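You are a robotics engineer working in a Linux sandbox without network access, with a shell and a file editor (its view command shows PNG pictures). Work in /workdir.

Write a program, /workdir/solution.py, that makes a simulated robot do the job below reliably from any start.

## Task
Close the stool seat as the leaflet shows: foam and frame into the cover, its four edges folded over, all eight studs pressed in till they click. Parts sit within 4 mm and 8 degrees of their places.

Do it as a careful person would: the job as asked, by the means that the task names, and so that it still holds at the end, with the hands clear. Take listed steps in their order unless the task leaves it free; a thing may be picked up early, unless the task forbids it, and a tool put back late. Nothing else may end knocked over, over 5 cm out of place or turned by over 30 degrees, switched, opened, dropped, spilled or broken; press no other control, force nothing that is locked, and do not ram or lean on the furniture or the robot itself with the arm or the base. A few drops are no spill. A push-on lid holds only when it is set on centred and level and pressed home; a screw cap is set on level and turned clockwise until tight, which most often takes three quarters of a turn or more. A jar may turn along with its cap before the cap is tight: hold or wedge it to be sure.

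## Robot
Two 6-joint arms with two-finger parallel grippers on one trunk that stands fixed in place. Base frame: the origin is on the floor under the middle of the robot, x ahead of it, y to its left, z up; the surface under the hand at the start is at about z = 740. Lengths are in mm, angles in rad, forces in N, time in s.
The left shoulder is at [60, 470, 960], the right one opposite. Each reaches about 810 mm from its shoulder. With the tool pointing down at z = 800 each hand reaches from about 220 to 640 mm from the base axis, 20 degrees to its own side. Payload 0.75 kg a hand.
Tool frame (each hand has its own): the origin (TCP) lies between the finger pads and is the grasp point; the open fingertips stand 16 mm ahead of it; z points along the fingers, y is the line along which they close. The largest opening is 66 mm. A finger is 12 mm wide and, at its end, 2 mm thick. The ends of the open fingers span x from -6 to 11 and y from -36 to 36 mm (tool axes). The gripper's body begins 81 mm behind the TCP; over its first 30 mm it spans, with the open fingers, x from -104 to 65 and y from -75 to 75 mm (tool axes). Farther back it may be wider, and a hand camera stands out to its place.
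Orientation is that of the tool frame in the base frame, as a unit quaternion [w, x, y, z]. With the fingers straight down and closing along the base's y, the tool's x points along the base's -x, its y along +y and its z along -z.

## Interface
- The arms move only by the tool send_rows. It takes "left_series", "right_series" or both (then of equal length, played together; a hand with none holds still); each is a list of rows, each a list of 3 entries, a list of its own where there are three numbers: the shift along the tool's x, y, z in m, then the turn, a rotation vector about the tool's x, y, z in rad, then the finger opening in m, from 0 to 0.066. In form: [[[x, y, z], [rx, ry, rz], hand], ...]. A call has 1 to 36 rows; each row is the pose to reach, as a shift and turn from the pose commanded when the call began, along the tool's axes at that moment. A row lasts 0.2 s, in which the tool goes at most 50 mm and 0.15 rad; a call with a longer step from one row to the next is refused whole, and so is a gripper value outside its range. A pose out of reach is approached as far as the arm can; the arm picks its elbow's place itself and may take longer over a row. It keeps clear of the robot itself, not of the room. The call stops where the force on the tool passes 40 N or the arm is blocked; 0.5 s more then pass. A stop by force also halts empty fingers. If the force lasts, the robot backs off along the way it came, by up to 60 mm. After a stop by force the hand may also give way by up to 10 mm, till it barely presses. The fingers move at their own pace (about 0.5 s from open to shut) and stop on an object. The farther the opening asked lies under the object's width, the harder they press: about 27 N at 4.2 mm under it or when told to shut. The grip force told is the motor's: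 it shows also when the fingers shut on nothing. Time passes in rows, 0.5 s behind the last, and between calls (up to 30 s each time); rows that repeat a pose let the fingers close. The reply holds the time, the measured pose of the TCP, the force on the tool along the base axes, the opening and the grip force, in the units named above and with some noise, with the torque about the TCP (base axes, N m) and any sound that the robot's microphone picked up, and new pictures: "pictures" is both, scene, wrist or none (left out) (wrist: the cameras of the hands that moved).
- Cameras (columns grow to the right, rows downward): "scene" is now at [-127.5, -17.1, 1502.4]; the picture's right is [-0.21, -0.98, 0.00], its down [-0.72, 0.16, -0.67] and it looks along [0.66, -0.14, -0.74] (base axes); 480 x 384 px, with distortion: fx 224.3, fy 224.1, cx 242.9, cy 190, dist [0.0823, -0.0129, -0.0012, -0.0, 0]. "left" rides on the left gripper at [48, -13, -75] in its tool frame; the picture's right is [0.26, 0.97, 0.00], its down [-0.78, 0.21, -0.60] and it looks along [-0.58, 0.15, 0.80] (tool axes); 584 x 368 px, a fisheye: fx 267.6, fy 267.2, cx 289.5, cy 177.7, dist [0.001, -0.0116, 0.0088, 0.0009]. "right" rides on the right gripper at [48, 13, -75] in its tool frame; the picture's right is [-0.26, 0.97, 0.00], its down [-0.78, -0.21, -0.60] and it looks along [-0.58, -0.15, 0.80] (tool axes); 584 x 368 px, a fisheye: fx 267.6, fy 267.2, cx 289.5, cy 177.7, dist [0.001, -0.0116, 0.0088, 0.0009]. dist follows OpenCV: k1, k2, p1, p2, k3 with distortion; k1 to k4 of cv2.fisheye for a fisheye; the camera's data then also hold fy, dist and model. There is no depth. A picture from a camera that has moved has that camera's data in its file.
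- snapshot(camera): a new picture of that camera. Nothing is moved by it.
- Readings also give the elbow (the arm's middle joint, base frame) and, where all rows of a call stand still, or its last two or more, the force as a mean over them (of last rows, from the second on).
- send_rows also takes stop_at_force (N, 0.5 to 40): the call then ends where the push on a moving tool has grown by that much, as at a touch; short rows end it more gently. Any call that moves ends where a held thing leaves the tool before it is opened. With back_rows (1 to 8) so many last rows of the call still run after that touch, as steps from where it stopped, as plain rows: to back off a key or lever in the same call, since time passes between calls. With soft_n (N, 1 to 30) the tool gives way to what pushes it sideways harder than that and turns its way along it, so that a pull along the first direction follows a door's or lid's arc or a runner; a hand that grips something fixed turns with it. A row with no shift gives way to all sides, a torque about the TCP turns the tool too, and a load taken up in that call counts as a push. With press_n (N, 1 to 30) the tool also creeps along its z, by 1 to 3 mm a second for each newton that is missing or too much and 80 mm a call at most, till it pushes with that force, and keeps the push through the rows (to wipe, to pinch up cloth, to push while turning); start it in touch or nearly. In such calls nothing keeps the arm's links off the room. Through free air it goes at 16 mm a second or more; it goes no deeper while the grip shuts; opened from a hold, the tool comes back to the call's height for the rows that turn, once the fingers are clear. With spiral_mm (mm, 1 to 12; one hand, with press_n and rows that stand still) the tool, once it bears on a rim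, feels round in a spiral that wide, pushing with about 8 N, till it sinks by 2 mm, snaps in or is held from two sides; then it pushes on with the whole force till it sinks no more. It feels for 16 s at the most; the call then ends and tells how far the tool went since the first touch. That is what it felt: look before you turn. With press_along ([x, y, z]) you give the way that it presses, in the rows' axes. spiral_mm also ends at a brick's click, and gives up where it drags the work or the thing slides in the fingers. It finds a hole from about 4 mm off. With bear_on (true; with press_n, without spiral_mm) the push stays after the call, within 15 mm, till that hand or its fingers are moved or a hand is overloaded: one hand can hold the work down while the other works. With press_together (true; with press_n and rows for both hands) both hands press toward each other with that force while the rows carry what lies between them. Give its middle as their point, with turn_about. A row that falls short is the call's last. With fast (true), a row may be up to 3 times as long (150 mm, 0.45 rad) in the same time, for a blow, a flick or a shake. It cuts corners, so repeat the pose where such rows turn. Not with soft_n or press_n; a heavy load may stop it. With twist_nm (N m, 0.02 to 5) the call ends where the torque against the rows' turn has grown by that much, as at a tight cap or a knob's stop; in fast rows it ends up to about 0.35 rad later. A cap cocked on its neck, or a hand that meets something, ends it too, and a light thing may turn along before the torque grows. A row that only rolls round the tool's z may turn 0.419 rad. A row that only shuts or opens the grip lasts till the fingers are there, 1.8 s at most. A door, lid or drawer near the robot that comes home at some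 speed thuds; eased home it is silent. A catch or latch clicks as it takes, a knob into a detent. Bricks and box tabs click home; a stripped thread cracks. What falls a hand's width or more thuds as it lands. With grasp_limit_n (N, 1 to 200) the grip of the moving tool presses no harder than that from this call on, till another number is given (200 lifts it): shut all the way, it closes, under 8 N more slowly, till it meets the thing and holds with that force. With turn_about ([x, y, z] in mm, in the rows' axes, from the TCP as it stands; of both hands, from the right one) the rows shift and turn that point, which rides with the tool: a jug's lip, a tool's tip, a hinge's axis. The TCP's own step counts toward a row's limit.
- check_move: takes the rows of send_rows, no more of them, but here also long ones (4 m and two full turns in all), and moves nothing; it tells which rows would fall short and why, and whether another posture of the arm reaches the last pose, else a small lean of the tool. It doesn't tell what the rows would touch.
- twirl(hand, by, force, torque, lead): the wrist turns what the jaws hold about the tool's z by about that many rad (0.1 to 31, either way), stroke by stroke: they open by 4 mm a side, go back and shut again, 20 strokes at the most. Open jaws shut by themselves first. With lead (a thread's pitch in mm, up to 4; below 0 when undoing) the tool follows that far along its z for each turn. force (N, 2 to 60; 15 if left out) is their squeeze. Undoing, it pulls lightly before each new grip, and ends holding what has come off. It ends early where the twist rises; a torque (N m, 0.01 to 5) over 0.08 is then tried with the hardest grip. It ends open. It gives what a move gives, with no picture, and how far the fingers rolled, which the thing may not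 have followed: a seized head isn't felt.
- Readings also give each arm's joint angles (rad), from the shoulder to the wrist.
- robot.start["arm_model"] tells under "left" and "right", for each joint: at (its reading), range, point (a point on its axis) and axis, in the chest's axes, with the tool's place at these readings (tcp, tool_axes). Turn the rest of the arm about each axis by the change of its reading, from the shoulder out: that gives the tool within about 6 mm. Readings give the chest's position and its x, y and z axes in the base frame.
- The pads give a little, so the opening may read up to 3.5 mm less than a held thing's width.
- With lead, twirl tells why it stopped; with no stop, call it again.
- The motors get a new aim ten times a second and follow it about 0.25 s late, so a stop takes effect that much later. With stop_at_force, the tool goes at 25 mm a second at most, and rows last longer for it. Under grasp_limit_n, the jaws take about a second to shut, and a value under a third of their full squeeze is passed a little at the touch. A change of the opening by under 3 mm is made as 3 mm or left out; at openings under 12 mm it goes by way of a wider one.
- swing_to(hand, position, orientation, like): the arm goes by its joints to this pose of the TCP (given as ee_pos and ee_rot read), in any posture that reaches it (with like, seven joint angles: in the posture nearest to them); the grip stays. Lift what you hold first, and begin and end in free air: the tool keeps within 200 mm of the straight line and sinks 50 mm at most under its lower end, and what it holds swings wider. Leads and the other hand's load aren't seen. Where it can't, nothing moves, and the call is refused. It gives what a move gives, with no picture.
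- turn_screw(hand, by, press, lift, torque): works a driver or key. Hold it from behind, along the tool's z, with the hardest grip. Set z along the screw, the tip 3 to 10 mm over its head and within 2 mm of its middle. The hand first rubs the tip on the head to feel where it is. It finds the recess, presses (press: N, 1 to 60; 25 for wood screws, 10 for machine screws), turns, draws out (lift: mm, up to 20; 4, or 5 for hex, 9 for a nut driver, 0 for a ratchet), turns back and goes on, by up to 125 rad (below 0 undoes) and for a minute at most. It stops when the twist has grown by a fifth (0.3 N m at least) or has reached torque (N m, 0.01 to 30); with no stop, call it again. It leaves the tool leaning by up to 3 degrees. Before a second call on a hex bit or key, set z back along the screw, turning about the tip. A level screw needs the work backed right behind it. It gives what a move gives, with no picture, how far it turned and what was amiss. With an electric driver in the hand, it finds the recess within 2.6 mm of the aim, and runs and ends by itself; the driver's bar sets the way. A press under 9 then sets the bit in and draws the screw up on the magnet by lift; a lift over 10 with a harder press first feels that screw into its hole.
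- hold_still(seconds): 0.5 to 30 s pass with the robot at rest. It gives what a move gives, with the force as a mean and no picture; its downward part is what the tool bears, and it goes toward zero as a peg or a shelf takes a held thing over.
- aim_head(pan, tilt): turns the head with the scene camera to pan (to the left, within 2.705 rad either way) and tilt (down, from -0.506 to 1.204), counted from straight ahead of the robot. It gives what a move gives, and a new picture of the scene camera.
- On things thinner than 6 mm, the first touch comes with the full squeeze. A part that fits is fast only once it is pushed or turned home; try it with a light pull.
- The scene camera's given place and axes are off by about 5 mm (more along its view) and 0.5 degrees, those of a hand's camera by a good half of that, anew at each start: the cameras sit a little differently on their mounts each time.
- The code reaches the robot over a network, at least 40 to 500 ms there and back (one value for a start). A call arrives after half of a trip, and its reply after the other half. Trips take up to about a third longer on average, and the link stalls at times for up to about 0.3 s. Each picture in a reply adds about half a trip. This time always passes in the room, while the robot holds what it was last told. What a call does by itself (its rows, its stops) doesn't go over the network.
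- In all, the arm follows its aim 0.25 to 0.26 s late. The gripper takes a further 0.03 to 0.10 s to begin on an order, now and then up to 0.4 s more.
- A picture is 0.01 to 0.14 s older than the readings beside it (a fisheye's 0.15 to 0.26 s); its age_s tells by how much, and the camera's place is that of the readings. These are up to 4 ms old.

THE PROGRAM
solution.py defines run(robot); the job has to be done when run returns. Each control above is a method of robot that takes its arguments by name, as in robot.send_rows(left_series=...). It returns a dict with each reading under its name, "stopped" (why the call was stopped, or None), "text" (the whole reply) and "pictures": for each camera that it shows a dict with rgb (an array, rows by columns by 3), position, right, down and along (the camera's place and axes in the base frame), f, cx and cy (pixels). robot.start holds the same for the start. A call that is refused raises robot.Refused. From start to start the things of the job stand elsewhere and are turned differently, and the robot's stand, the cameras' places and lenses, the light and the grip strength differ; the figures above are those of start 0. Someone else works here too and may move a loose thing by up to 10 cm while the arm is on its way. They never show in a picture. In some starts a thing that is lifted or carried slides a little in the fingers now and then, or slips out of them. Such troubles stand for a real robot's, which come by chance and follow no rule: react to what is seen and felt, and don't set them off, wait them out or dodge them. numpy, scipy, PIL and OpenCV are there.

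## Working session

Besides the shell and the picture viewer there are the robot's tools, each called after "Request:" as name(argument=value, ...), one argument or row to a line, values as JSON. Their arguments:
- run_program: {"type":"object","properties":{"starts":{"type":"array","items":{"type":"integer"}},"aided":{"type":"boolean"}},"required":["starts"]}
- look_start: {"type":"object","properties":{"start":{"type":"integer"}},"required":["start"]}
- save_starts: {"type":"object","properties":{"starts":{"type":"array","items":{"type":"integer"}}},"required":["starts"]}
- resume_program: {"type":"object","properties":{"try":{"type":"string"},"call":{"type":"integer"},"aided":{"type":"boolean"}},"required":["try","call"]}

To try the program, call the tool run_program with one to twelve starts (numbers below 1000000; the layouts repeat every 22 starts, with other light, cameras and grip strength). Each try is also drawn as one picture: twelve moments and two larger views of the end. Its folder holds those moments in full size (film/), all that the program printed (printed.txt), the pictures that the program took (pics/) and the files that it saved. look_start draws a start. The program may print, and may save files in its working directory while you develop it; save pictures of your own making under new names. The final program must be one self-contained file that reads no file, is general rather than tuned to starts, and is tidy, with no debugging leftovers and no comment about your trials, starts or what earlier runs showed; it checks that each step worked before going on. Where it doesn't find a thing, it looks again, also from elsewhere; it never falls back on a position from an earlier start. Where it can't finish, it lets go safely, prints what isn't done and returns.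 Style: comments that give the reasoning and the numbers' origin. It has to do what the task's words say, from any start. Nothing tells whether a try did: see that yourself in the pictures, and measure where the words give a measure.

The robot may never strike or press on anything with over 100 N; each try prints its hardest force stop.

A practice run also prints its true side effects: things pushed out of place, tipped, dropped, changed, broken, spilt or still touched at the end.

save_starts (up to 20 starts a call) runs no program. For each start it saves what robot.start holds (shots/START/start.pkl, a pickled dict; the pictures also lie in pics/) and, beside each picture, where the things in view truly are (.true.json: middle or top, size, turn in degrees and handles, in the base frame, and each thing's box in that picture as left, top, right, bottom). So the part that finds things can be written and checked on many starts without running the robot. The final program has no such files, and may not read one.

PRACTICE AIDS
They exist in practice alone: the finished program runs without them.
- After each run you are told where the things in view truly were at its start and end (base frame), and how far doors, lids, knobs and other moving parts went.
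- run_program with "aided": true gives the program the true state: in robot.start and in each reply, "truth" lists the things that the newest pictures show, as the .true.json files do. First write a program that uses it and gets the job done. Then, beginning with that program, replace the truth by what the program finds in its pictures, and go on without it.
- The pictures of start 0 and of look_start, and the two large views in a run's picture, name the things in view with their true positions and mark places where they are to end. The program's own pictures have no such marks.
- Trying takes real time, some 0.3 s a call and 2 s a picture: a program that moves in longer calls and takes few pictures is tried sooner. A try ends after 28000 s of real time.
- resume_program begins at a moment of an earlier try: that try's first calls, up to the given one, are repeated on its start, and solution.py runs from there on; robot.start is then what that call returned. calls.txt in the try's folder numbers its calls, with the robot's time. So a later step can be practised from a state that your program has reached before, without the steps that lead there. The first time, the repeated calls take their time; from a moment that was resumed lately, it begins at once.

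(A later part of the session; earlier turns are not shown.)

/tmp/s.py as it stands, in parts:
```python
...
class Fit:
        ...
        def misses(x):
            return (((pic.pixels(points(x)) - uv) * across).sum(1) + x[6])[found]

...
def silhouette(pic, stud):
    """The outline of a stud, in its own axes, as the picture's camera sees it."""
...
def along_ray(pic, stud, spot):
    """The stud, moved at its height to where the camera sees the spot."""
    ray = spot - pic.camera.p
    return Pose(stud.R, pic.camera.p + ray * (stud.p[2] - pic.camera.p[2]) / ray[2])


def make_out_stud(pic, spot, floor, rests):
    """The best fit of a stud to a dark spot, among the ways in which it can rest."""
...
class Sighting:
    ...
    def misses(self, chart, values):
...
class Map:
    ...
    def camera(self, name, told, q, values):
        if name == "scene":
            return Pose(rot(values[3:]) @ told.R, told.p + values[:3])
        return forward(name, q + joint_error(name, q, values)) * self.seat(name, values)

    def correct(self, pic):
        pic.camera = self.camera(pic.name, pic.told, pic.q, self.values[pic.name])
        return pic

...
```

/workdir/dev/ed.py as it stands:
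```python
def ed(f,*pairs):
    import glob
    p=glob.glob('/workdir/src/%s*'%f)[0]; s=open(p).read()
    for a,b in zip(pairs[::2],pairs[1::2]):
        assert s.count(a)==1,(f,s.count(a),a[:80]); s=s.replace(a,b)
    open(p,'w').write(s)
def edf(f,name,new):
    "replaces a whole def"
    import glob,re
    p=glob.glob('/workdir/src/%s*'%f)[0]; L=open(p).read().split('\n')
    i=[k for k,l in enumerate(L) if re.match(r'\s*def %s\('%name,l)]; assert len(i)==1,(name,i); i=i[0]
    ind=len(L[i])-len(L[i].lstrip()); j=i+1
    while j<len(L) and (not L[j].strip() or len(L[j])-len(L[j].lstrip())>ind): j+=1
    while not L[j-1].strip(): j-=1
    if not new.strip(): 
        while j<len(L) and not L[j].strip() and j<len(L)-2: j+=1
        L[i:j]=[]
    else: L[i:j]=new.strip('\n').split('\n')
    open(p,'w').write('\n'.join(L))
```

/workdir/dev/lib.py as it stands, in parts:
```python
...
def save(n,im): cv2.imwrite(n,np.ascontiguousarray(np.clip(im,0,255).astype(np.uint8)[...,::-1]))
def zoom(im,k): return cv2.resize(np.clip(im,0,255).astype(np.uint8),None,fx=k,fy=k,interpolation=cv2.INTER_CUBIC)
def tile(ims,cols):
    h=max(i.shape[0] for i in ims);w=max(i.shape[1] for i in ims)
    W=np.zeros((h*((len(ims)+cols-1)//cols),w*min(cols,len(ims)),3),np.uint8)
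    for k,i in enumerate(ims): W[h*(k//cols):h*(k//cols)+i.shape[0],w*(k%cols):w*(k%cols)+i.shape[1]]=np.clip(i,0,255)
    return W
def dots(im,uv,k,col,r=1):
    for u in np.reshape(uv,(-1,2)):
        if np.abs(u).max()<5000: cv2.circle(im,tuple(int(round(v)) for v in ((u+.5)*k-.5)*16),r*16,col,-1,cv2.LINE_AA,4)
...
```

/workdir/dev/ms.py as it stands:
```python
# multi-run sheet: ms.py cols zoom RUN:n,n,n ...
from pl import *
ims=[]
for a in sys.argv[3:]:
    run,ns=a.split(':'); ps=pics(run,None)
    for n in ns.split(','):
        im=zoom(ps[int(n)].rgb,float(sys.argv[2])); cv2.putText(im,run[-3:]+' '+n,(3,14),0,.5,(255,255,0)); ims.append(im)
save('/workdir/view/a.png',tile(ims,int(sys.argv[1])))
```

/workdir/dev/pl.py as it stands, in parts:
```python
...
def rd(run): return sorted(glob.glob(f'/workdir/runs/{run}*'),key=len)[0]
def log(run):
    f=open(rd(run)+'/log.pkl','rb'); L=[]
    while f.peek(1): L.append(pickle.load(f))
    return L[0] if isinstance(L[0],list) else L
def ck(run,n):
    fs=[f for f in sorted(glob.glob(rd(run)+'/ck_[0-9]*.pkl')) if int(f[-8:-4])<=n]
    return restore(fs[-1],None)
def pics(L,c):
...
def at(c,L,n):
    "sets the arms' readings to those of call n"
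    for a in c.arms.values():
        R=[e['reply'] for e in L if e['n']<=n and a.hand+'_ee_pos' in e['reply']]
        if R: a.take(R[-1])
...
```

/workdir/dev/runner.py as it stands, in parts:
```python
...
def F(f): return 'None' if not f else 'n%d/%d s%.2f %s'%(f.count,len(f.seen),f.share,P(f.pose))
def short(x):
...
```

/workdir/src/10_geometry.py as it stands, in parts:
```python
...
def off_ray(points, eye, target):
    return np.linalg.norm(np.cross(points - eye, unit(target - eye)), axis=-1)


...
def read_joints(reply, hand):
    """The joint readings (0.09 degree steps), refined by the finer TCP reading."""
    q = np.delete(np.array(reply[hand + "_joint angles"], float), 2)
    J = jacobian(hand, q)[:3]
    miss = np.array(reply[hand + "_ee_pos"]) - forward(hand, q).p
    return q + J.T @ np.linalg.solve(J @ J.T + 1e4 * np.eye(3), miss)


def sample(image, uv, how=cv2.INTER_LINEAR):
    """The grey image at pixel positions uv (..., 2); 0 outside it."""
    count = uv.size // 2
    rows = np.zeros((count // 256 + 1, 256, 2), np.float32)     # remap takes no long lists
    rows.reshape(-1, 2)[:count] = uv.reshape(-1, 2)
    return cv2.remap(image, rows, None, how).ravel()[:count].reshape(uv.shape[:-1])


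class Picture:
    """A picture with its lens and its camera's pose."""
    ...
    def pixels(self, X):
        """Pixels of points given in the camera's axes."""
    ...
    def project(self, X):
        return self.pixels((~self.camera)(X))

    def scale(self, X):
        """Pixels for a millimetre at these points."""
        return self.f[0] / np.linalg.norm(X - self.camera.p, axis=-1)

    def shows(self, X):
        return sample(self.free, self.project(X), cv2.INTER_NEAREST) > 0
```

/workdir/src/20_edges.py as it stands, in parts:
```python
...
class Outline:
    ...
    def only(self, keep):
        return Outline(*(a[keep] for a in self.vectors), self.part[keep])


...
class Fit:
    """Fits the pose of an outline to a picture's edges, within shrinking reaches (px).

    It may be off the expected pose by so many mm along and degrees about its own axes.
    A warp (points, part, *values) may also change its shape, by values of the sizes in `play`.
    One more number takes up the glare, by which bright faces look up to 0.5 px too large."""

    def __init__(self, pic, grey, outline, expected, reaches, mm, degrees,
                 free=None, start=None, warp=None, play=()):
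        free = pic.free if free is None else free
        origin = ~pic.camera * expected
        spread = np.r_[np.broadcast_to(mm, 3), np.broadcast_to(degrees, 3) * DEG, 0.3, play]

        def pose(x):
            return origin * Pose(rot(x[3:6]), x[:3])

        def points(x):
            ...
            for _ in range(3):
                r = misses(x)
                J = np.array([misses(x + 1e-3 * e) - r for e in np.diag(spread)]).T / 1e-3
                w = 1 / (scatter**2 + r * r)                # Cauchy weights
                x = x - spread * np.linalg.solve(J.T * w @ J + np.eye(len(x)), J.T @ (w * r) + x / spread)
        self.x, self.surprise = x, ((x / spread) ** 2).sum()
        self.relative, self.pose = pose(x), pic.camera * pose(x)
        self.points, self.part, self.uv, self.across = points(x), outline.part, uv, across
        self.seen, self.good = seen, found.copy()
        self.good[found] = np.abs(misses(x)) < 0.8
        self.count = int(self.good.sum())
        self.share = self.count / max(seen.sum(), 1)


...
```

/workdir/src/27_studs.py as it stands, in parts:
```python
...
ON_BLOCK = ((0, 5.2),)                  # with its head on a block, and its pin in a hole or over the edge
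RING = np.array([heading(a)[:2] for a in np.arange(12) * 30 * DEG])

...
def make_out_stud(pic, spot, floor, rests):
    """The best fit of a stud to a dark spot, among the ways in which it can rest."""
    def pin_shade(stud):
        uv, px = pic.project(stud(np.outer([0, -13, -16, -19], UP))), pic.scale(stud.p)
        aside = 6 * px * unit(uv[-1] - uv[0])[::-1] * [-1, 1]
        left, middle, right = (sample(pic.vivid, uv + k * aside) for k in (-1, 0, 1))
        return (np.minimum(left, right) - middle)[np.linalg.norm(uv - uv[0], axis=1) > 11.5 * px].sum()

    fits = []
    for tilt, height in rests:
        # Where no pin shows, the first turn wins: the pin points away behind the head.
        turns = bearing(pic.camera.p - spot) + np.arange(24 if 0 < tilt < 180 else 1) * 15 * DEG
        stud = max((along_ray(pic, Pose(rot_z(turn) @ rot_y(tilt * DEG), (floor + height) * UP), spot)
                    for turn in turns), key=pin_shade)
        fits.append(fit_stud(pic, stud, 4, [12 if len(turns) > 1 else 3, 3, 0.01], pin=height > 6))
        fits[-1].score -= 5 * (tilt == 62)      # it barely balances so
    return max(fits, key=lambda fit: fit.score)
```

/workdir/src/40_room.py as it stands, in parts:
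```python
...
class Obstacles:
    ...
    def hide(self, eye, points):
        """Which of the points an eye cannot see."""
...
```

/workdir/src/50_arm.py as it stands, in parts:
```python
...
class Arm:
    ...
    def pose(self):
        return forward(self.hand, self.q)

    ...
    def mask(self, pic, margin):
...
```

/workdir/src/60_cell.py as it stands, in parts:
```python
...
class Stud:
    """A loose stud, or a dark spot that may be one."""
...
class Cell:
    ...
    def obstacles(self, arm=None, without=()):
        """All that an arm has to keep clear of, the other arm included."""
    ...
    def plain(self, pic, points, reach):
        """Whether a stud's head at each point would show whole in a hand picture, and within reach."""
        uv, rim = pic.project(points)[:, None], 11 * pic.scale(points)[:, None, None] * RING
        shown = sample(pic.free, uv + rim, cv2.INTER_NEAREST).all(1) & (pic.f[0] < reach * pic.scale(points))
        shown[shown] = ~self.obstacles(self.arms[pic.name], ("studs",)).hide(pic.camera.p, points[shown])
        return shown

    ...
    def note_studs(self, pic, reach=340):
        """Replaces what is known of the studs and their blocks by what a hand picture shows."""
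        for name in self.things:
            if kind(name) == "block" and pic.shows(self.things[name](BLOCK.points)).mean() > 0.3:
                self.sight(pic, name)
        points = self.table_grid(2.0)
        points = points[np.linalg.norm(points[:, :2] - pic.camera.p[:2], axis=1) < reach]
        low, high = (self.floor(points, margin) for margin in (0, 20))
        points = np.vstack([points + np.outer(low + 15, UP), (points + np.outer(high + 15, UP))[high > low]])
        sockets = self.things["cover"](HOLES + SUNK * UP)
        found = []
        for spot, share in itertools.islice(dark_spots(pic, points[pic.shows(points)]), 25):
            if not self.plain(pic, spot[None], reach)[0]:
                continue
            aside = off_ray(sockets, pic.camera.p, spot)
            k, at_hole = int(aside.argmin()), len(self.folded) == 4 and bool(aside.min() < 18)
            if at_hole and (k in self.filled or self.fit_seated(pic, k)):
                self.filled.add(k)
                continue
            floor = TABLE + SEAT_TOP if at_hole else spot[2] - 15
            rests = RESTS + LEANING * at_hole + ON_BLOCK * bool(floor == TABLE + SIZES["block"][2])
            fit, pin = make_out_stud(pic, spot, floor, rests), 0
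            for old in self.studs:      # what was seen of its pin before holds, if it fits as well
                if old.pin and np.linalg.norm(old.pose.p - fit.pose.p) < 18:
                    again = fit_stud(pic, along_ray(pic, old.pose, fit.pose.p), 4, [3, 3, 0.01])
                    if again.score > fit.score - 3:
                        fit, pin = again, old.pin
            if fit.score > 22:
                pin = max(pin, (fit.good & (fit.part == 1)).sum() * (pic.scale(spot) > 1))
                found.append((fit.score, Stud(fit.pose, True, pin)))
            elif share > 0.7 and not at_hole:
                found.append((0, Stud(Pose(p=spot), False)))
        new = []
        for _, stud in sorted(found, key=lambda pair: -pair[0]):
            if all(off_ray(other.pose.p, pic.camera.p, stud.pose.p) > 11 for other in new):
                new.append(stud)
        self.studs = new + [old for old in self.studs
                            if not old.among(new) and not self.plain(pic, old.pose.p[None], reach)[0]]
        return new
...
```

```bash
cd /workdir; python3 dev/ms.py 3 0.9 064_start45:484,493,499,527,554,624; python3 - <<'E'
import sys; sys.path.insert(0,'/workdir/dev')
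from pl import *
for run,a,b in (('064_start50',905,922),('064_start51',752,768)):
    L=log(run)
    for e in L:
        if a<=e['n']<=b:
            r=e['reply']; print(e['n'],e['tag'],[k for k in e['args']][:1],*[(r[h+'_ee_pos'],r[h+'_force']) for h in ('left','right')])
E
```

```text
905 press_stud/clamp ['left_series'] ([468.3, -48.9, 834.1], [8.1, -7.8, -4.1]) ([333.1, -437.8, 1010.1], [5.2, 0.5, -1.4])
906 press_stud/clamp ['left_series'] ([468.7, -47.3, 808.6], [-11.3, 12.6, 1.7]) ([332.9, -437.9, 1010.2], [5.0, 0.4, -1.8])
907 press_stud/clamp/grip ['left_series'] ([469.1, -47.7, 808.4], [-11.0, 12.4, 2.7]) ([332.6, -438.0, 1010.5], [4.2, 0.0, -1.2])
908 press_stud/clamp ['left_series'] ([469.1, -47.5, 808.9], [-2.0, 2.8, -8.0]) ([332.6, -438.1, 1010.5], [4.7, -0.1, -0.8])
909 press_stud/clamp ['left_series'] ([469.0, -47.5, 809.6], [-3.3, 1.4, -9.6]) ([332.5, -437.8, 1010.5], [4.2, 0.5, -0.9])
910 press_stud/clamp ['left_series'] ([469.0, -47.5, 810.0], [8.1, -9.0, -10.0]) ([332.5, -437.8, 1010.5], [3.3, 0.6, -0.4])
911 press_stud/clamp ['left_series'] ([468.9, -46.7, 810.2], [18.6, -19.7, -9.1]) ([332.5, -437.8, 1010.6], [3.7, 0.6, -0.5])
912 press_stud/clamp ['left_series'] ([469.3, -47.9, 814.2], [-6.7, 6.4, -11.0]) ([332.4, -437.8, 1010.6], [4.0, 0.9, -0.6])
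913 press_stud/clamp ['left_series'] ([468.9, -48.2, 812.8], [-0.6, 3.1, -0.2]) ([332.4, -437.9, 1010.7], [4.0, 1.2, -0.8])
914 press_stud/grip ['right_series'] ([469.7, -48.3, 810.6], [-14.0, 15.3, -2.7]) ([332.4, -437.9, 1010.8], [0.6, 0.3, -2.8])
915 press_stud ['right_series'] ([469.6, -48.5, 810.3], [-10.8, 10.3, -2.5]) ([480.7, -78.9, 877.2], [-9.2, -6.1, 1.8])
916 press_stud/see_seated ['right_series'] ([469.6, -48.5, 810.2], [-9.4, 9.7, -2.1]) ([480.9, -78.5, 877.3], [-9.3, -6.3, 1.8])
917 press_stud ['left_series'] ([469.8, -47.4, 809.6], [16.8, -17.9, -10.1]) ([481.1, -78.4, 877.6], [-8.8, -5.2, 2.5])
918 press_stud ['left_series'] ([469.7, -47.2, 809.7], [18.7, -19.3, -12.6]) ([481.3, -78.3, 877.6], [-7.2, -5.3, 1.7])
919 press_stud ['left_series'] ([469.1, -46.6, 809.3], [25.5, -25.0, -12.7]) ([481.4, -78.1, 877.7], [-7.4, -6.1, 2.7])
920 press_stud ['left_series'] ([468.5, -45.8, 809.4], [26.7, -25.0, -14.3]) ([481.5, -78.0, 877.7], [-7.4, -3.4, 2.7])
921 press_stud ['left_series'] ([467.3, -45.7, 808.9], [-5.0, 3.6, 0.9]) ([481.4, -77.9, 877.8], [-3.8, -1.0, -0.3])
922 recover ['hand'] ([467.9, -45.4, 808.9], [-1.7, 1.3, -1.2]) ([482.5, -76.7, 878.5], [-0.8, 0.1, 3.1])
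752 press_stud/clamp ['right_series'] ([336.6, 444.0, 1011.2], [3.8, -0.5, -0.6]) ([467.6, 39.4, 806.4], [2.8, 3.2, 3.7])
753 press_stud/clamp/grip ['right_series'] ([336.4, 444.5, 1011.3], [4.1, -0.6, -1.0]) ([468.3, 39.3, 806.3], [-6.2, -7.1, 6.5])
754 press_stud/clamp ['right_series'] ([336.3, 444.5, 1011.4], [4.0, -0.9, -0.7]) ([468.4, 39.3, 806.4], [10.0, 10.6, -5.5])
755 press_stud/clamp ['right_series'] ([336.3, 444.5, 1011.5], [3.6, -0.4, -0.8]) ([468.3, 39.1, 806.5], [20.0, 19.8, -7.9])
756 press_stud/clamp ['right_series'] ([336.3, 444.5, 1011.6], [3.3, -0.1, -0.2]) ([468.2, 38.8, 806.5], [17.9, 17.1, -10.0])
757 press_stud/clamp ['right_series'] ([336.2, 444.6, 1011.6], [3.2, -0.5, -0.8]) ([467.7, 38.2, 806.3], [18.4, 18.1, -9.6])
758 press_stud/clamp ['right_series'] ([336.2, 444.6, 1011.7], [2.7, -1.2, -1.4]) ([467.6, 37.5, 806.6], [19.0, 19.2, -11.5])
759 press_stud/clamp ['right_series'] ([336.2, 444.6, 1011.8], [3.6, -1.1, -0.5]) ([467.5, 37.5, 807.0], [-0.6, -1.7, -12.1])
760 press_stud/clamp ['right_series'] ([336.2, 444.6, 1011.8], [2.7, 0.3, -0.7]) ([466.8, 38.7, 808.2], [5.2, 4.6, -10.1])
761 press_stud/clamp ['right_series'] ([335.9, 444.3, 1012.4], [1.8, 0.0, -0.5]) ([466.5, 39.3, 808.5], [-15.8, -15.7, -4.0])
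762 press_stud/grip ['left_series'] ([335.9, 444.4, 1012.5], [0.1, 0.3, -1.8]) ([466.8, 39.4, 808.6], [-13.7, -14.2, -4.0])
763 press_stud ['left_series'] ([468.4, 66.8, 866.1], [-7.6, 6.8, 2.1]) ([467.2, 39.4, 808.6], [-9.0, -9.2, -2.8])
764 press_stud/see_seated ['left_series'] ([468.8, 66.1, 866.5], [-5.9, 4.5, 2.0]) ([467.3, 39.4, 808.6], [-9.4, -8.6, -3.5])
765 press_stud ['right_series'] ([468.9, 65.9, 866.5], [-5.4, 4.0, 2.4]) ([468.1, 38.7, 808.2], [22.6, 23.1, -11.0])
766 press_stud ['right_series'] ([468.9, 65.7, 866.4], [-4.5, 3.9, 2.8]) ([468.0, 38.5, 808.2], [18.0, 15.9, -13.2])
767 press_stud ['right_series'] ([468.8, 65.7, 866.3], [-4.8, 3.7, 0.2]) ([468.0, 38.7, 809.2], [0.3, -0.8, 0.0])
768 recover ['hand'] ([469.6, 65.1, 866.6], [0.4, 0.0, 3.3]) ([468.2, 38.5, 809.2], [-2.5, -2.2, 1.3])
```

View /workdir/view/a.png

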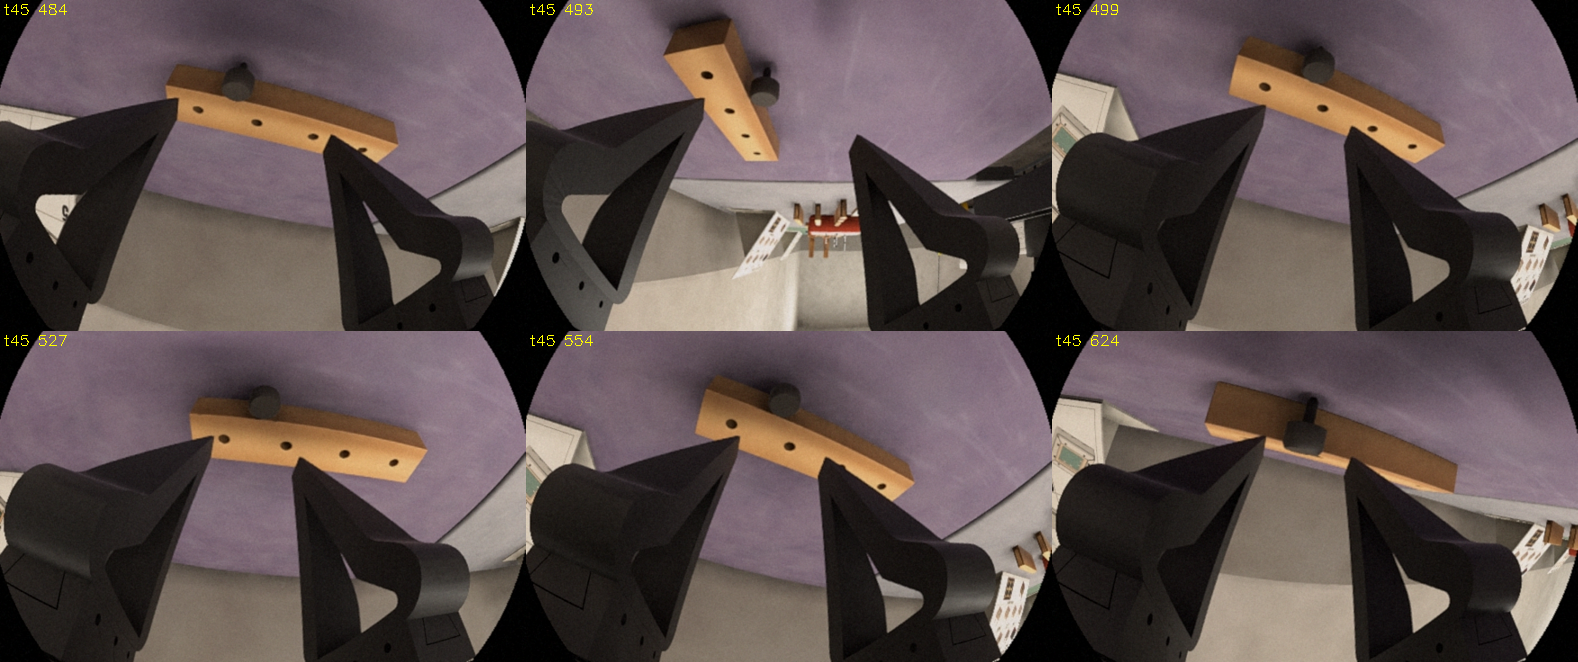

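```bash
cd /workdir; cat > dev/t11.py <<'E'
from pl import *
run=sys.argv[1]; L=log(run); ims=[]
for n in map(int,sys.argv[3:]):
    c=ck(run,n); at(c,L,n); pic=pics([e for e in L if e['n']==n],c)[n]
    P0=np.array(eval(sys.argv[2]),float)
    import runner
    calls=[]
    mo=lib.make_out_stud
    def spy(pic,spot,floor,rests):
        f=mo(pic,spot,floor,rests); calls.append((spot,floor,f)); return f
    lib.make_out_stud=spy
    new=c.note_studs(pic,240); lib.make_out_stud=mo
    print(n,[short(s) for s in new])
    im=zoom(np.repeat(pic.vivid[...,None],3,2),4)
    for spot,floor,f in calls:
        if np.linalg.norm(spot[:2]-P0[:2])<30:
            print('   ',spot,floor,F(f),'score %.1f surprise %.1f'%(f.score,f.surprise),f.seen.sum())
            uv=pic.pixels(f.points); dots(im,uv[f.good],4,(0,255,0)); dots(im,uv[f.seen&~f.good],4,(255,0,0))
    u,v=(pic.project(P0)*4).astype(int); ims.append(im[max(v-170,0):v+190,max(u-200,0):u+200])
save('/workdir/view/a.png',tile(ims,3))
E
cd dev; python3 t11.py 064_start45 "(573,253,760)" 484 493 499 527 554 624
```

```text
484 ['stud(577.0 254.0 755.0 y0.0 t0.0) sure=False pin=0']
    [577. 254. 755.] 740.0 n30/41 s0.73 (572.9 254.0 760.7 y175.9 t5.5) score 20.8 surprise 3.7 41
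493 ['stud(573.3 251.8 763.5 y-107.9 t5.9) sure=True pin=6']
    [577. 260. 755.] 740.0 n35/47 s0.74 (573.3 251.8 763.5 y-107.9 t5.9) score 24.6 surprise 4.4 47
    [567. 232. 779.] 764.0 n30/35 s0.86 (572.6 249.8 765.0 y-107.3 t3.5) score 21.8 surprise 5.7 35
499 ['stud(577.0 254.0 755.0 y0.0 t0.0) sure=False pin=0']
    [577. 254. 755.] 740.0 n24/40 s0.60 (572.6 253.9 760.8 y-163.0 t1.1) score 15.8 surprise 0.2 40
527 ['stud(563.0 254.0 779.0 y0.0 t0.0) sure=False pin=0']
    [563. 254. 779.] 764.0 n28/54 s0.52 (567.3 254.8 770.0 y89.8 t89.7) score 13.7 surprise 1.3 54
    [577. 254. 755.] 740.0 n25/36 s0.69 (572.8 253.4 760.2 y179.9 t2.4) score 18.8 surprise 0.7 36
554 ['stud(577.0 254.0 755.0 y0.0 t0.0) sure=False pin=0']
    [577. 254. 755.] 740.0 n24/38 s0.63 (572.1 253.4 761.7 y-164.6 t0.5) score 16.7 surprise 0.3 38
    [565. 248. 779.] 764.0 n27/47 s0.57 (567.1 251.3 770.9 y118.2 t62.7) score 9.9 surprise 2.1 47
624 []
    [567. 252. 755.] 740.0 n18/48 s0.38 (576.4 255.2 753.7 y-41.4 t85.8) score -5.2 surprise 8.2 48
```

View /workdir/view/a.png

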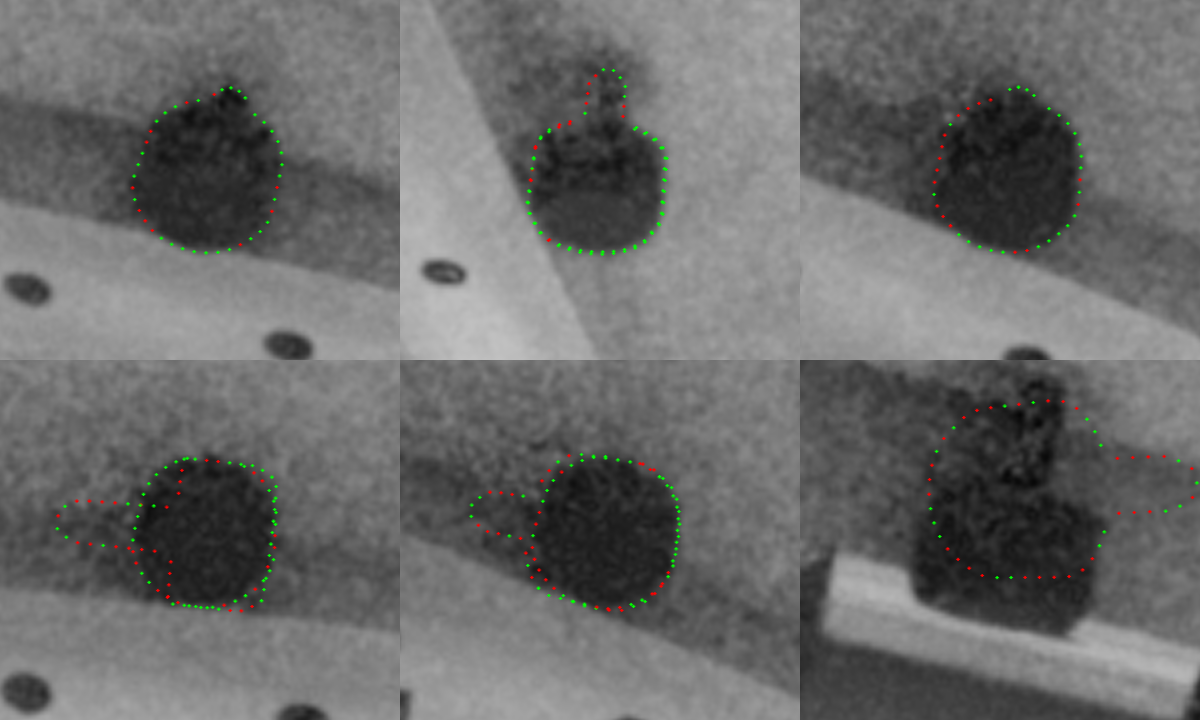

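```bash
cd /workdir/dev; cat mk.py ev.py; cat t9.py; ls -la *.pkl; df -h /workdir | tail -1
```

```text
# builds the stud test set
from pl import *
import copy
D=[]
for run in sys.argv[1:]:
    L=log(run); last=None; studs={}
    ps=pics(L,None); cks=sorted(int(f[-8:-4]) for f in glob.glob(rd(run)+'/ck_[0-9]*.pkl'))
    seen=set()
    for n,p in ps.items():
        if p.name=='scene' or not any(t in p.tag for t in ('sweep','see_stud')) or n<cks[min(1,len(cks)-1)]: continue
        key=tuple(np.round(p.told.p/25))
        if key in seen: continue
        seen.add(key)
        c=ck(run,n); at(c,L,n)
        m=min([k for k in cks if k>n] or [cks[-1]]); c.things['cover']=ck(run,m).things['cover']
        c.map.sightings=[]; c.studs=[]
        data=p.reply['pictures'][p.name]
        for a in c.arms.values(): a.reply=None
        T=[(np.array(t['centre']),t['tilt']) for t in p.truth if t.get('name')=='seat stud']
        D.append(dict(run=run,n=n,name=p.name,data=data,q=p.q,gap=p.gap,cell=c,T=T,tag=p.tag))
pickle.dump(D,open('/workdir/dev/studs.pkl','wb')); print(len(D))
from pl import *
def load(part=0,of=1):
    D=pickle.load(open('/workdir/dev/studs.pkl','rb'))[part::of]
    while D:
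        d=D.pop(0)
        c=d['cell']; p=Picture(d['name'],d['data']); p.q=d['q']; p.gap=d['gap']; d['pic']=c.arms[p.name].mask(c.map.correct(p),4)
        yield d
def near(d,reach=260):
    "true loose studs that should show"
    p,c=d['pic'],d['cell']
    return [(x,t) for x,t in d['T'] if x[2]<790 and np.linalg.norm(x-p.camera.p)<reach and p.shows(x+np.array([[0,0,5],[8,0,5],[-8,0,5],[0,8,5],[0,-8,5.]])).all() and not c.obstacles(c.arms[p.name],('studs','block left','block right')).hide(p.camera.p,x[None]+5*UP)[0]]
def crop(p,x,im=None,size=96):
    uv=p.project(x); r=26*p.scale(x)
    M=np.array([[2*r/size,0,uv[0]-r],[0,2*r/size,uv[1]-r]])
    return cv2.warpAffine(p.rgb if im is None else im,M,(size,size),flags=cv2.INTER_CUBIC|cv2.WARP_INVERSE_MAP)
import sys; sys.path.insert(0,'/workdir/dev')
from pl import *
def load():
    f=open('/workdir/dev/held.pkl','rb')
    while f.peek(1): yield pickle.load(f)
def picof(s,i):
    c=s['cell']; e=s['E'][i]; p=pics([e],c)[e['n']]; a=c.arms[p.name]; a.take(e['reply']); a.mask(p,2); return c,a,p
def H(h): return Pose(rot_y(np.pi+h[3]*DEG),h[:3])
if __name__=='__main__':
    ims=[]
    for s in load():
        if s['H'][0][1][3]<48 or (s['run']=='058_start5' and s['n']>540): continue
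        row=[]
        for i in range(min(3,len(s['E']))):
            c,a,p=picof(s,i); g=H(s['H'][0][1])
            f=fit_stud(p,a.pose*g,[2,1.5,2],[2,8,0.01],3); h=~a.pose*f.pose
            p.rgb=np.clip(p.rgb*1.8,0,255); im=draw(p,f,2); u=(p.project((a.pose*g).p)*2).astype(int); im=im[max(u[1]-130,0):u[1]+70,u[0]-100:u[0]+100].copy()
            cv2.putText(im,'%s %d'%(s['run'][2:].replace('start',''),p.n),(2,12),0,.45,(255,255,0)); cv2.putText(im,'%d/%d %.1f,%.1f/%.0f'%(f.count,f.seen.sum(),h.p[0],h.p[2],setting_lean(h)/DEG),(2,195),0,.45,(255,255,0)); row.append(im)
        ims+=row+[np.zeros_like(row[0])]*(3-len(row))
    save('/workdir/view/a.png',tile(ims,9))
-rw-r--r-- 1 agent agent 418745545 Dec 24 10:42 held.pkl
-rw-r--r-- 1 agent agent 429663395 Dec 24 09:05 studs.pkl
/dev/vda        252G   12G   70G  14% /
```

```bash
cd /workdir/dev; cat > mk3.py <<'E'
# streamed stud test set: see_stud and sweep pictures
from pl import *
out=open('/workdir/dev/studs2.pkl','wb'); N=0
for run in sys.argv[1:]:
    L=log(run); cks=sorted(int(f[-8:-4]) for f in glob.glob(rd(run)+'/ck_[0-9]*.pkl')); seen=set()
    for e in L:
        ps=e['reply'].get('pictures') or {}; n=e['n']
        h=next((h for h in ps if h!='scene'),None)
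        if not h or not any(t in e['tag'] for t in ('sweep','see_stud')) or 'set_stud' not in e['tag']: continue
        key=tuple(np.round(np.array(ps[h]['position'])/30))
        if key in seen: continue
        seen.add(key)
        c=ck(run,n); at(c,L,n)
        m=min([k for k in cks if k>n] or [cks[-1]]); c.things['cover']=ck(run,m).things['cover']
        c.map.sightings=[]; c.studs=[]
        for a in c.arms.values(): a.reply=None
        T=[(np.array(t['centre']),t['tilt']) for t in e['reply']['truth'] if t.get('name')=='seat stud']
        pickle.dump(dict(run=run,n=n,name=h,data=ps[h],q=read_joints(e['reply'],h),gap=e['reply'][h+'_finger_gap'],cell=c,T=T,tag=e['tag']),out); N+=1
print(N)
E
python3 mk3.py 064_start45 064_start46 064_start47 064_start48 064_start49 064_start50 064_start51 064_start52 064_start53 061_start41 061_start23 061_start39
cat > ev2.py <<'E'
from pl import *
from multiprocessing import Pool
def load(part,of):
    f=open('/workdir/dev/studs2.pkl','rb'); i=0
    while f.peek(1):
        d=pickle.load(f); i+=1
        if i%of!=part: continue
        c=d['cell']; p=Picture(d['name'],d['data']); p.q=d['q']; p.gap=d['gap']; d['pic']=c.arms[p.name].mask(c.map.correct(p),4)
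        yield d
def work(part):
    cv2.setNumThreads(1); R=[]
    for d in load(part,2):
        p,c=d['pic'],d['cell']; c.sight=lambda *a:None
        new=[s for s in c.note_studs(p,240) if s.sure]
        for x,t in d['T']:
            if 805<x[2]<809 and t<5: continue
            if np.linalg.norm(x-p.camera.p)<220 and p.shows(x+np.vstack([[0,0,5],np.c_[16*RING,np.full(12,5)]])).all() and not c.obstacles(c.arms[p.name],('studs','block left','block right')).hide(p.camera.p,x[None]+8*UP)[0]:
                m=[s for s in new if np.linalg.norm(s.pose(-7*UP)-x)<18]
                R.append(('miss' if not m else 'ok' if min(abs(s.pose.tilt/DEG-t) for s in m)<20 else 'tilt',d['run'][-7:],d['n'],tuple(x),t))
        for s in new:
            if not any(np.linalg.norm(s.pose(-7*UP)-x)<22 for x,t in d['T']): R.append(('false',d['run'][-7:],d['n'],tuple(s.pose.p.round()),round(s.pose.tilt/DEG)))
    return R
if __name__=='__main__':
    R=sum(Pool(2).map(work,[0,1]),[])
    for k in 'ok','miss','tilt','false':
        X=[r for r in R if r[0]==k]; print(k,len(X),*(['%s:%d'%(r[1][-2:],r[2]) for r in sorted(X)] if k!='ok' else []))
    pickle.dump(R,open('/tmp/R.pkl','wb'))
E
export OMP_NUM_THREADS=1 OPENBLAS_NUM_THREADS=1; time python3 ev2.py
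```

```text
460
ok 354
miss 27 23:228 23:270 39:434 39:438 39:566 39:568 45:386 45:484 45:499 45:527 45:535 45:554 45:624 45:688 45:718 46:481 48:335 48:475 48:623 49:341 50:682 50:702 51:569 52:482 52:484 53:257 53:433
tilt 3 49:618 50:760 53:530
false 0
real	0m39.552s
user	1m14.328s
sys	0m1.909s
```

```bash
cd /workdir/dev; export OMP_NUM_THREADS=1 OPENBLAS_NUM_THREADS=1; cat > var.py <<'E'
import os,lib
from lib import *
B,TOL=float(os.environ.get('B',0)),float(os.environ.get('TOL',0))
def fit_stud(pic, stud, mm, degrees, reach=4.0, pin=True):
    px = pic.scale(stud.p)
    around = np.median(sample(pic.vivid, pic.project(stud.p) + 15 * px * RING))
    grey = pic.vivid * np.clip(150 / (around + 1), 1, 4)
    if B: grey=cv2.GaussianBlur(grey,(0,0),B*px)
    fit = None
    for reaches in (np.maximum(np.array([1, 0.7, 0.4, 0]) * reach * px, 2), (2, 2)):
        outline = silhouette(pic, fit.pose if fit else stud)
        fit = lib.Fit(pic, grey, outline.only(pin | (outline.part == 0)), stud, reaches, mm, degrees, start=fit.x if fit else None)
    if TOL:
        fit.good=fit.found&(np.abs(((pic.pixels(fit.points)-fit.uv)*fit.across).sum(1)+fit.x[6])<max(0.8,TOL*px)); fit.count=int(fit.good.sum()); fit.share=fit.count/max(fit.seen.sum(),1)
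    fit.score = fit.count - 0.5 * (fit.seen.sum() - fit.count) - fit.surprise
    return fit
lib.fit_stud=fit_stud
E
sed -i 's/^from multiprocessing import Pool/from multiprocessing import Pool\nimport os\nif os.environ.get("VAR"): import var/' ev2.py
cp ../src/20_edges.py /tmp/20.bak; sed -i 's/        self.seen, self.good = seen, found.copy()/        self.seen, self.good = seen, found.copy(); self.found=found/' ../src/20_edges.py
for v in "0.5 0" "0 0.6" "0.5 0.6" "0.8 0.6"; do set -- $v; echo B=$1 TOL=$2; VAR=1 B=$1 TOL=$2 python3 ev2.py; done; cp /tmp/20.bak ../src/20_edges.py
```

```text
B=0.5 TOL=0
ok 355
miss 27 23:228 23:270 39:434 39:438 39:566 39:568 45:484 45:499 45:527 45:554 45:624 45:688 45:718 46:481 48:335 48:475 48:623 48:631 48:638 49:341 50:682 50:702 51:569 52:482 52:484 53:257 53:433
tilt 2 49:618 50:760
false 0
B=0 TOL=0.6
ok 362
miss 19 23:228 23:270 39:434 39:438 39:566 45:499 45:535 45:554 45:624 45:718 46:481 48:335 48:475 48:623 49:341 50:682 51:569 52:482 52:484
tilt 3 39:568 49:618 50:760
false 0
B=0.5 TOL=0.6
ok 363
miss 18 23:270 39:434 39:438 39:566 45:527 45:554 45:624 46:481 48:335 48:475 48:623 48:631 49:341 50:682 51:569 52:482 52:484 53:257
tilt 3 39:568 49:618 50:760
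false 0
B=0.8 TOL=0.6
ok 362
miss 18 23:270 39:438 39:566 45:493 45:554 46:481 48:335 48:475 48:623 48:631 49:341 50:682 50:702 51:569 52:482 52:484 53:257 53:433
tilt 4 39:568 45:527 49:618 50:760
false 0
```

```bash
cd /workdir/dev; export OMP_NUM_THREADS=1 OPENBLAS_NUM_THREADS=1; cat > t12.py <<'E'
from ev2 import *
R=pickle.load(open('/tmp/R.pkl','rb')); want={(r[1],r[2]):r for r in R if r[0]!='ok'}; ims=[]
for d in load(0,1):
    r=want.get((d['run'][-7:],d['n']))
    if not r: continue
    p,c=d['pic'],d['cell']; x=np.array(r[3]); uv=p.project(x); rr=34*p.scale(x); size=130
    M=np.array([[2*rr/size,0,uv[0]-rr],[0,2*rr/size,uv[1]-rr]])
    W=lambda im:cv2.warpAffine(im,M,(size,size),flags=cv2.INTER_CUBIC|cv2.WARP_INVERSE_MAP)
    a=np.clip(np.hstack([W(p.rgb)*1.5,np.repeat(W(p.vivid*(0.5+0.5*p.free))[...,None],3,2)]),0,255).astype(np.uint8)
    calls=[]; mo=lib.make_out_stud
    def spy(pic,spot,floor,rests):
        f=mo(pic,spot,floor,rests); calls.append((spot,f)); return f
    lib.make_out_stud=spy; c.sight=lambda *a:None; c.note_studs(p,240); lib.make_out_stud=mo
    s=' '.join('%.0f'%f.score for sp,f in calls if off_ray(x+5*UP,p.camera.p,sp)<20)
    cv2.putText(a,'%s %s:%d t%d %s'%(r[0],r[1][-2:],r[2],r[4],s),(2,12),0,.42,(255,255,0)); ims.append(a)
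save('/workdir/view/a.png',tile(ims,5))
E
python3 t12.py
```

```text
(no output)
```

View /workdir/view/a.png

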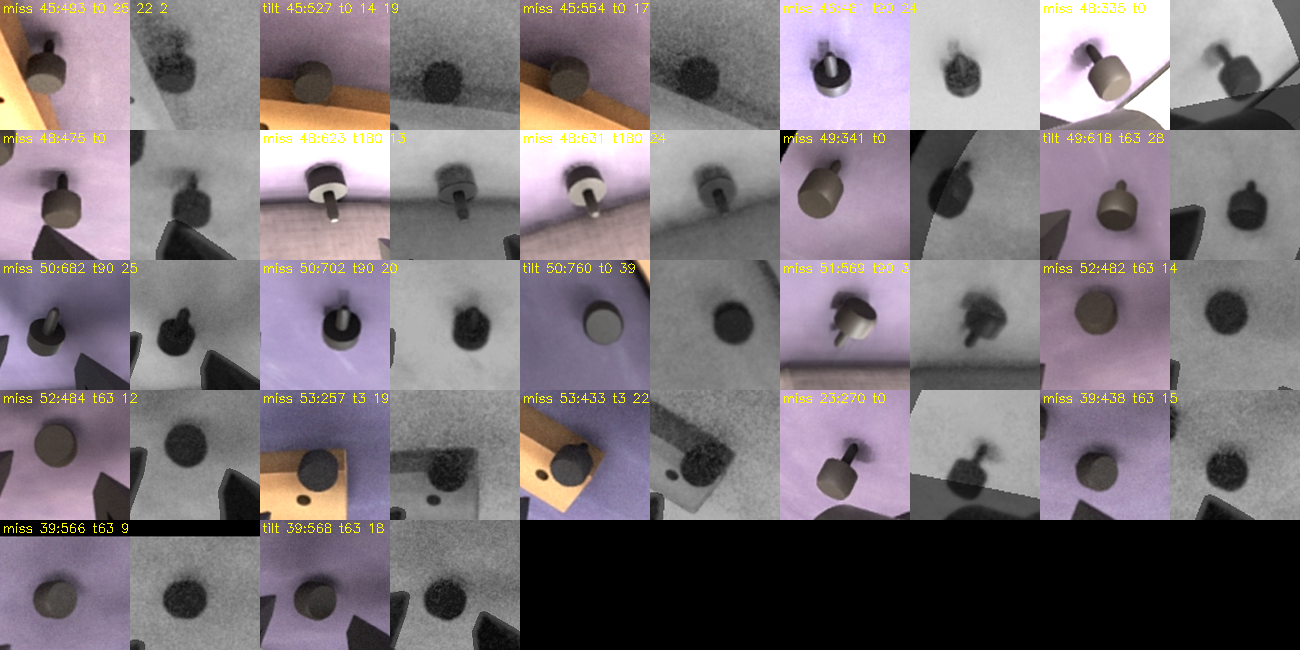

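```bash
cd /workdir; cat > /tmp/e.py <<'E'
import sys; sys.path.insert(0,'/workdir/dev')
from ed import *
ed('20','free=None, start=None, warp=None, play=()):','free=None, start=None, warp=None, play=(), near=0.8):',
 'np.abs(misses(x)) < 0.8','np.abs(misses(x)) < near',
 '''    One more number takes up the glare, by which bright faces look up to 0.5 px too large."""''','''    One more number takes up the glare, by which bright faces look up to 0.5 px too large.
    The good points are those that end `near` (px) an edge."""''')
ed('27','def fit_stud(pic, stud, mm, degrees, reach=4.0, pin=True):','def fit_stud(pic, stud, mm, degrees, reach=4.0, pin=True, near=0.0):',
'''                  start=fit.x if fit else None)''','''                  start=fit.x if fit else None, near=max(0.8, near * px))''',
'''        fits.append(fit_stud(pic, stud, 4, [12 if len(turns) > 1 else 3, 3, 0.01], pin=height > 6))''',
'''        fits.append(fit_stud(pic, stud, 4, [12 if len(turns) > 1 else 3, 3, 0.01], pin=height > 6, near=BLUR))''',
'''RING = np.array(''','''BLUR = 0.6                              # how far grain and shade shift the edge of a stud on the table
RING = np.array(''')
ed('60','''        found = []
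        for spot, share in itertools''','''        found = []
        for old in self.studs:          # one that has been made out before needs to show less well
            if old.pin and self.plain(pic, old.pose.p[None], reach)[0]:
                fit = fit_stud(pic, old.pose, 4, [3, 3, 0.01], 6, near=BLUR)
                if fit.score > 12:
                    found.append((fit.score + 3, Stud(fit.pose, True, max(old.pin, pin_seen(pic, fit)))))
        for spot, share in itertools''',
'''            fit, pin = make_out_stud(pic, spot, floor, rests), 0
            for old in self.studs:      # what was seen of its pin before holds, if it fits as well
                if old.pin and np.linalg.norm(old.pose.p - fit.pose.p) < 18:
                    again = fit_stud(pic, along_ray(pic, old.pose, fit.pose.p), 4, [3, 3, 0.01])
                    if again.score > fit.score - 3:
                        fit, pin = again, old.pin
            if fit.score > 22:
                pin = max(pin, (fit.good & (fit.part == 1)).sum() * (pic.scale(spot) > 1))
                found.append((fit.score, Stud(fit.pose, True, pin)))
''','''            fit, pin = make_out_stud(pic, spot, floor, rests), 0
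            for old in self.studs:      # what was seen of its pin before holds, if it fits as well
                if old.pin and np.linalg.norm(old.pose.p - fit.pose.p) < 18:
                    again = fit_stud(pic, along_ray(pic, old.pose, fit.pose.p), 4, [3, 3, 0.01], near=BLUR)
                    if again.score > fit.score - 3:
                        fit, pin = again, old.pin
            if fit.score > 22:
                found.append((fit.score, Stud(fit.pose, True, max(pin, pin_seen(pic, fit)))))
''')
E
sed -n '/def note_studs/,/return new/p' src/60_cell.py | head -5
```

```text
    def note_studs(self, pic, reach=340):
        """Replaces what is known of the studs and their blocks by what a hand picture shows."""
        for name in self.things:
            if kind(name) == "block" and pic.shows(self.things[name](BLOCK.points)).mean() > 0.3:
                self.sight(pic, name)
```

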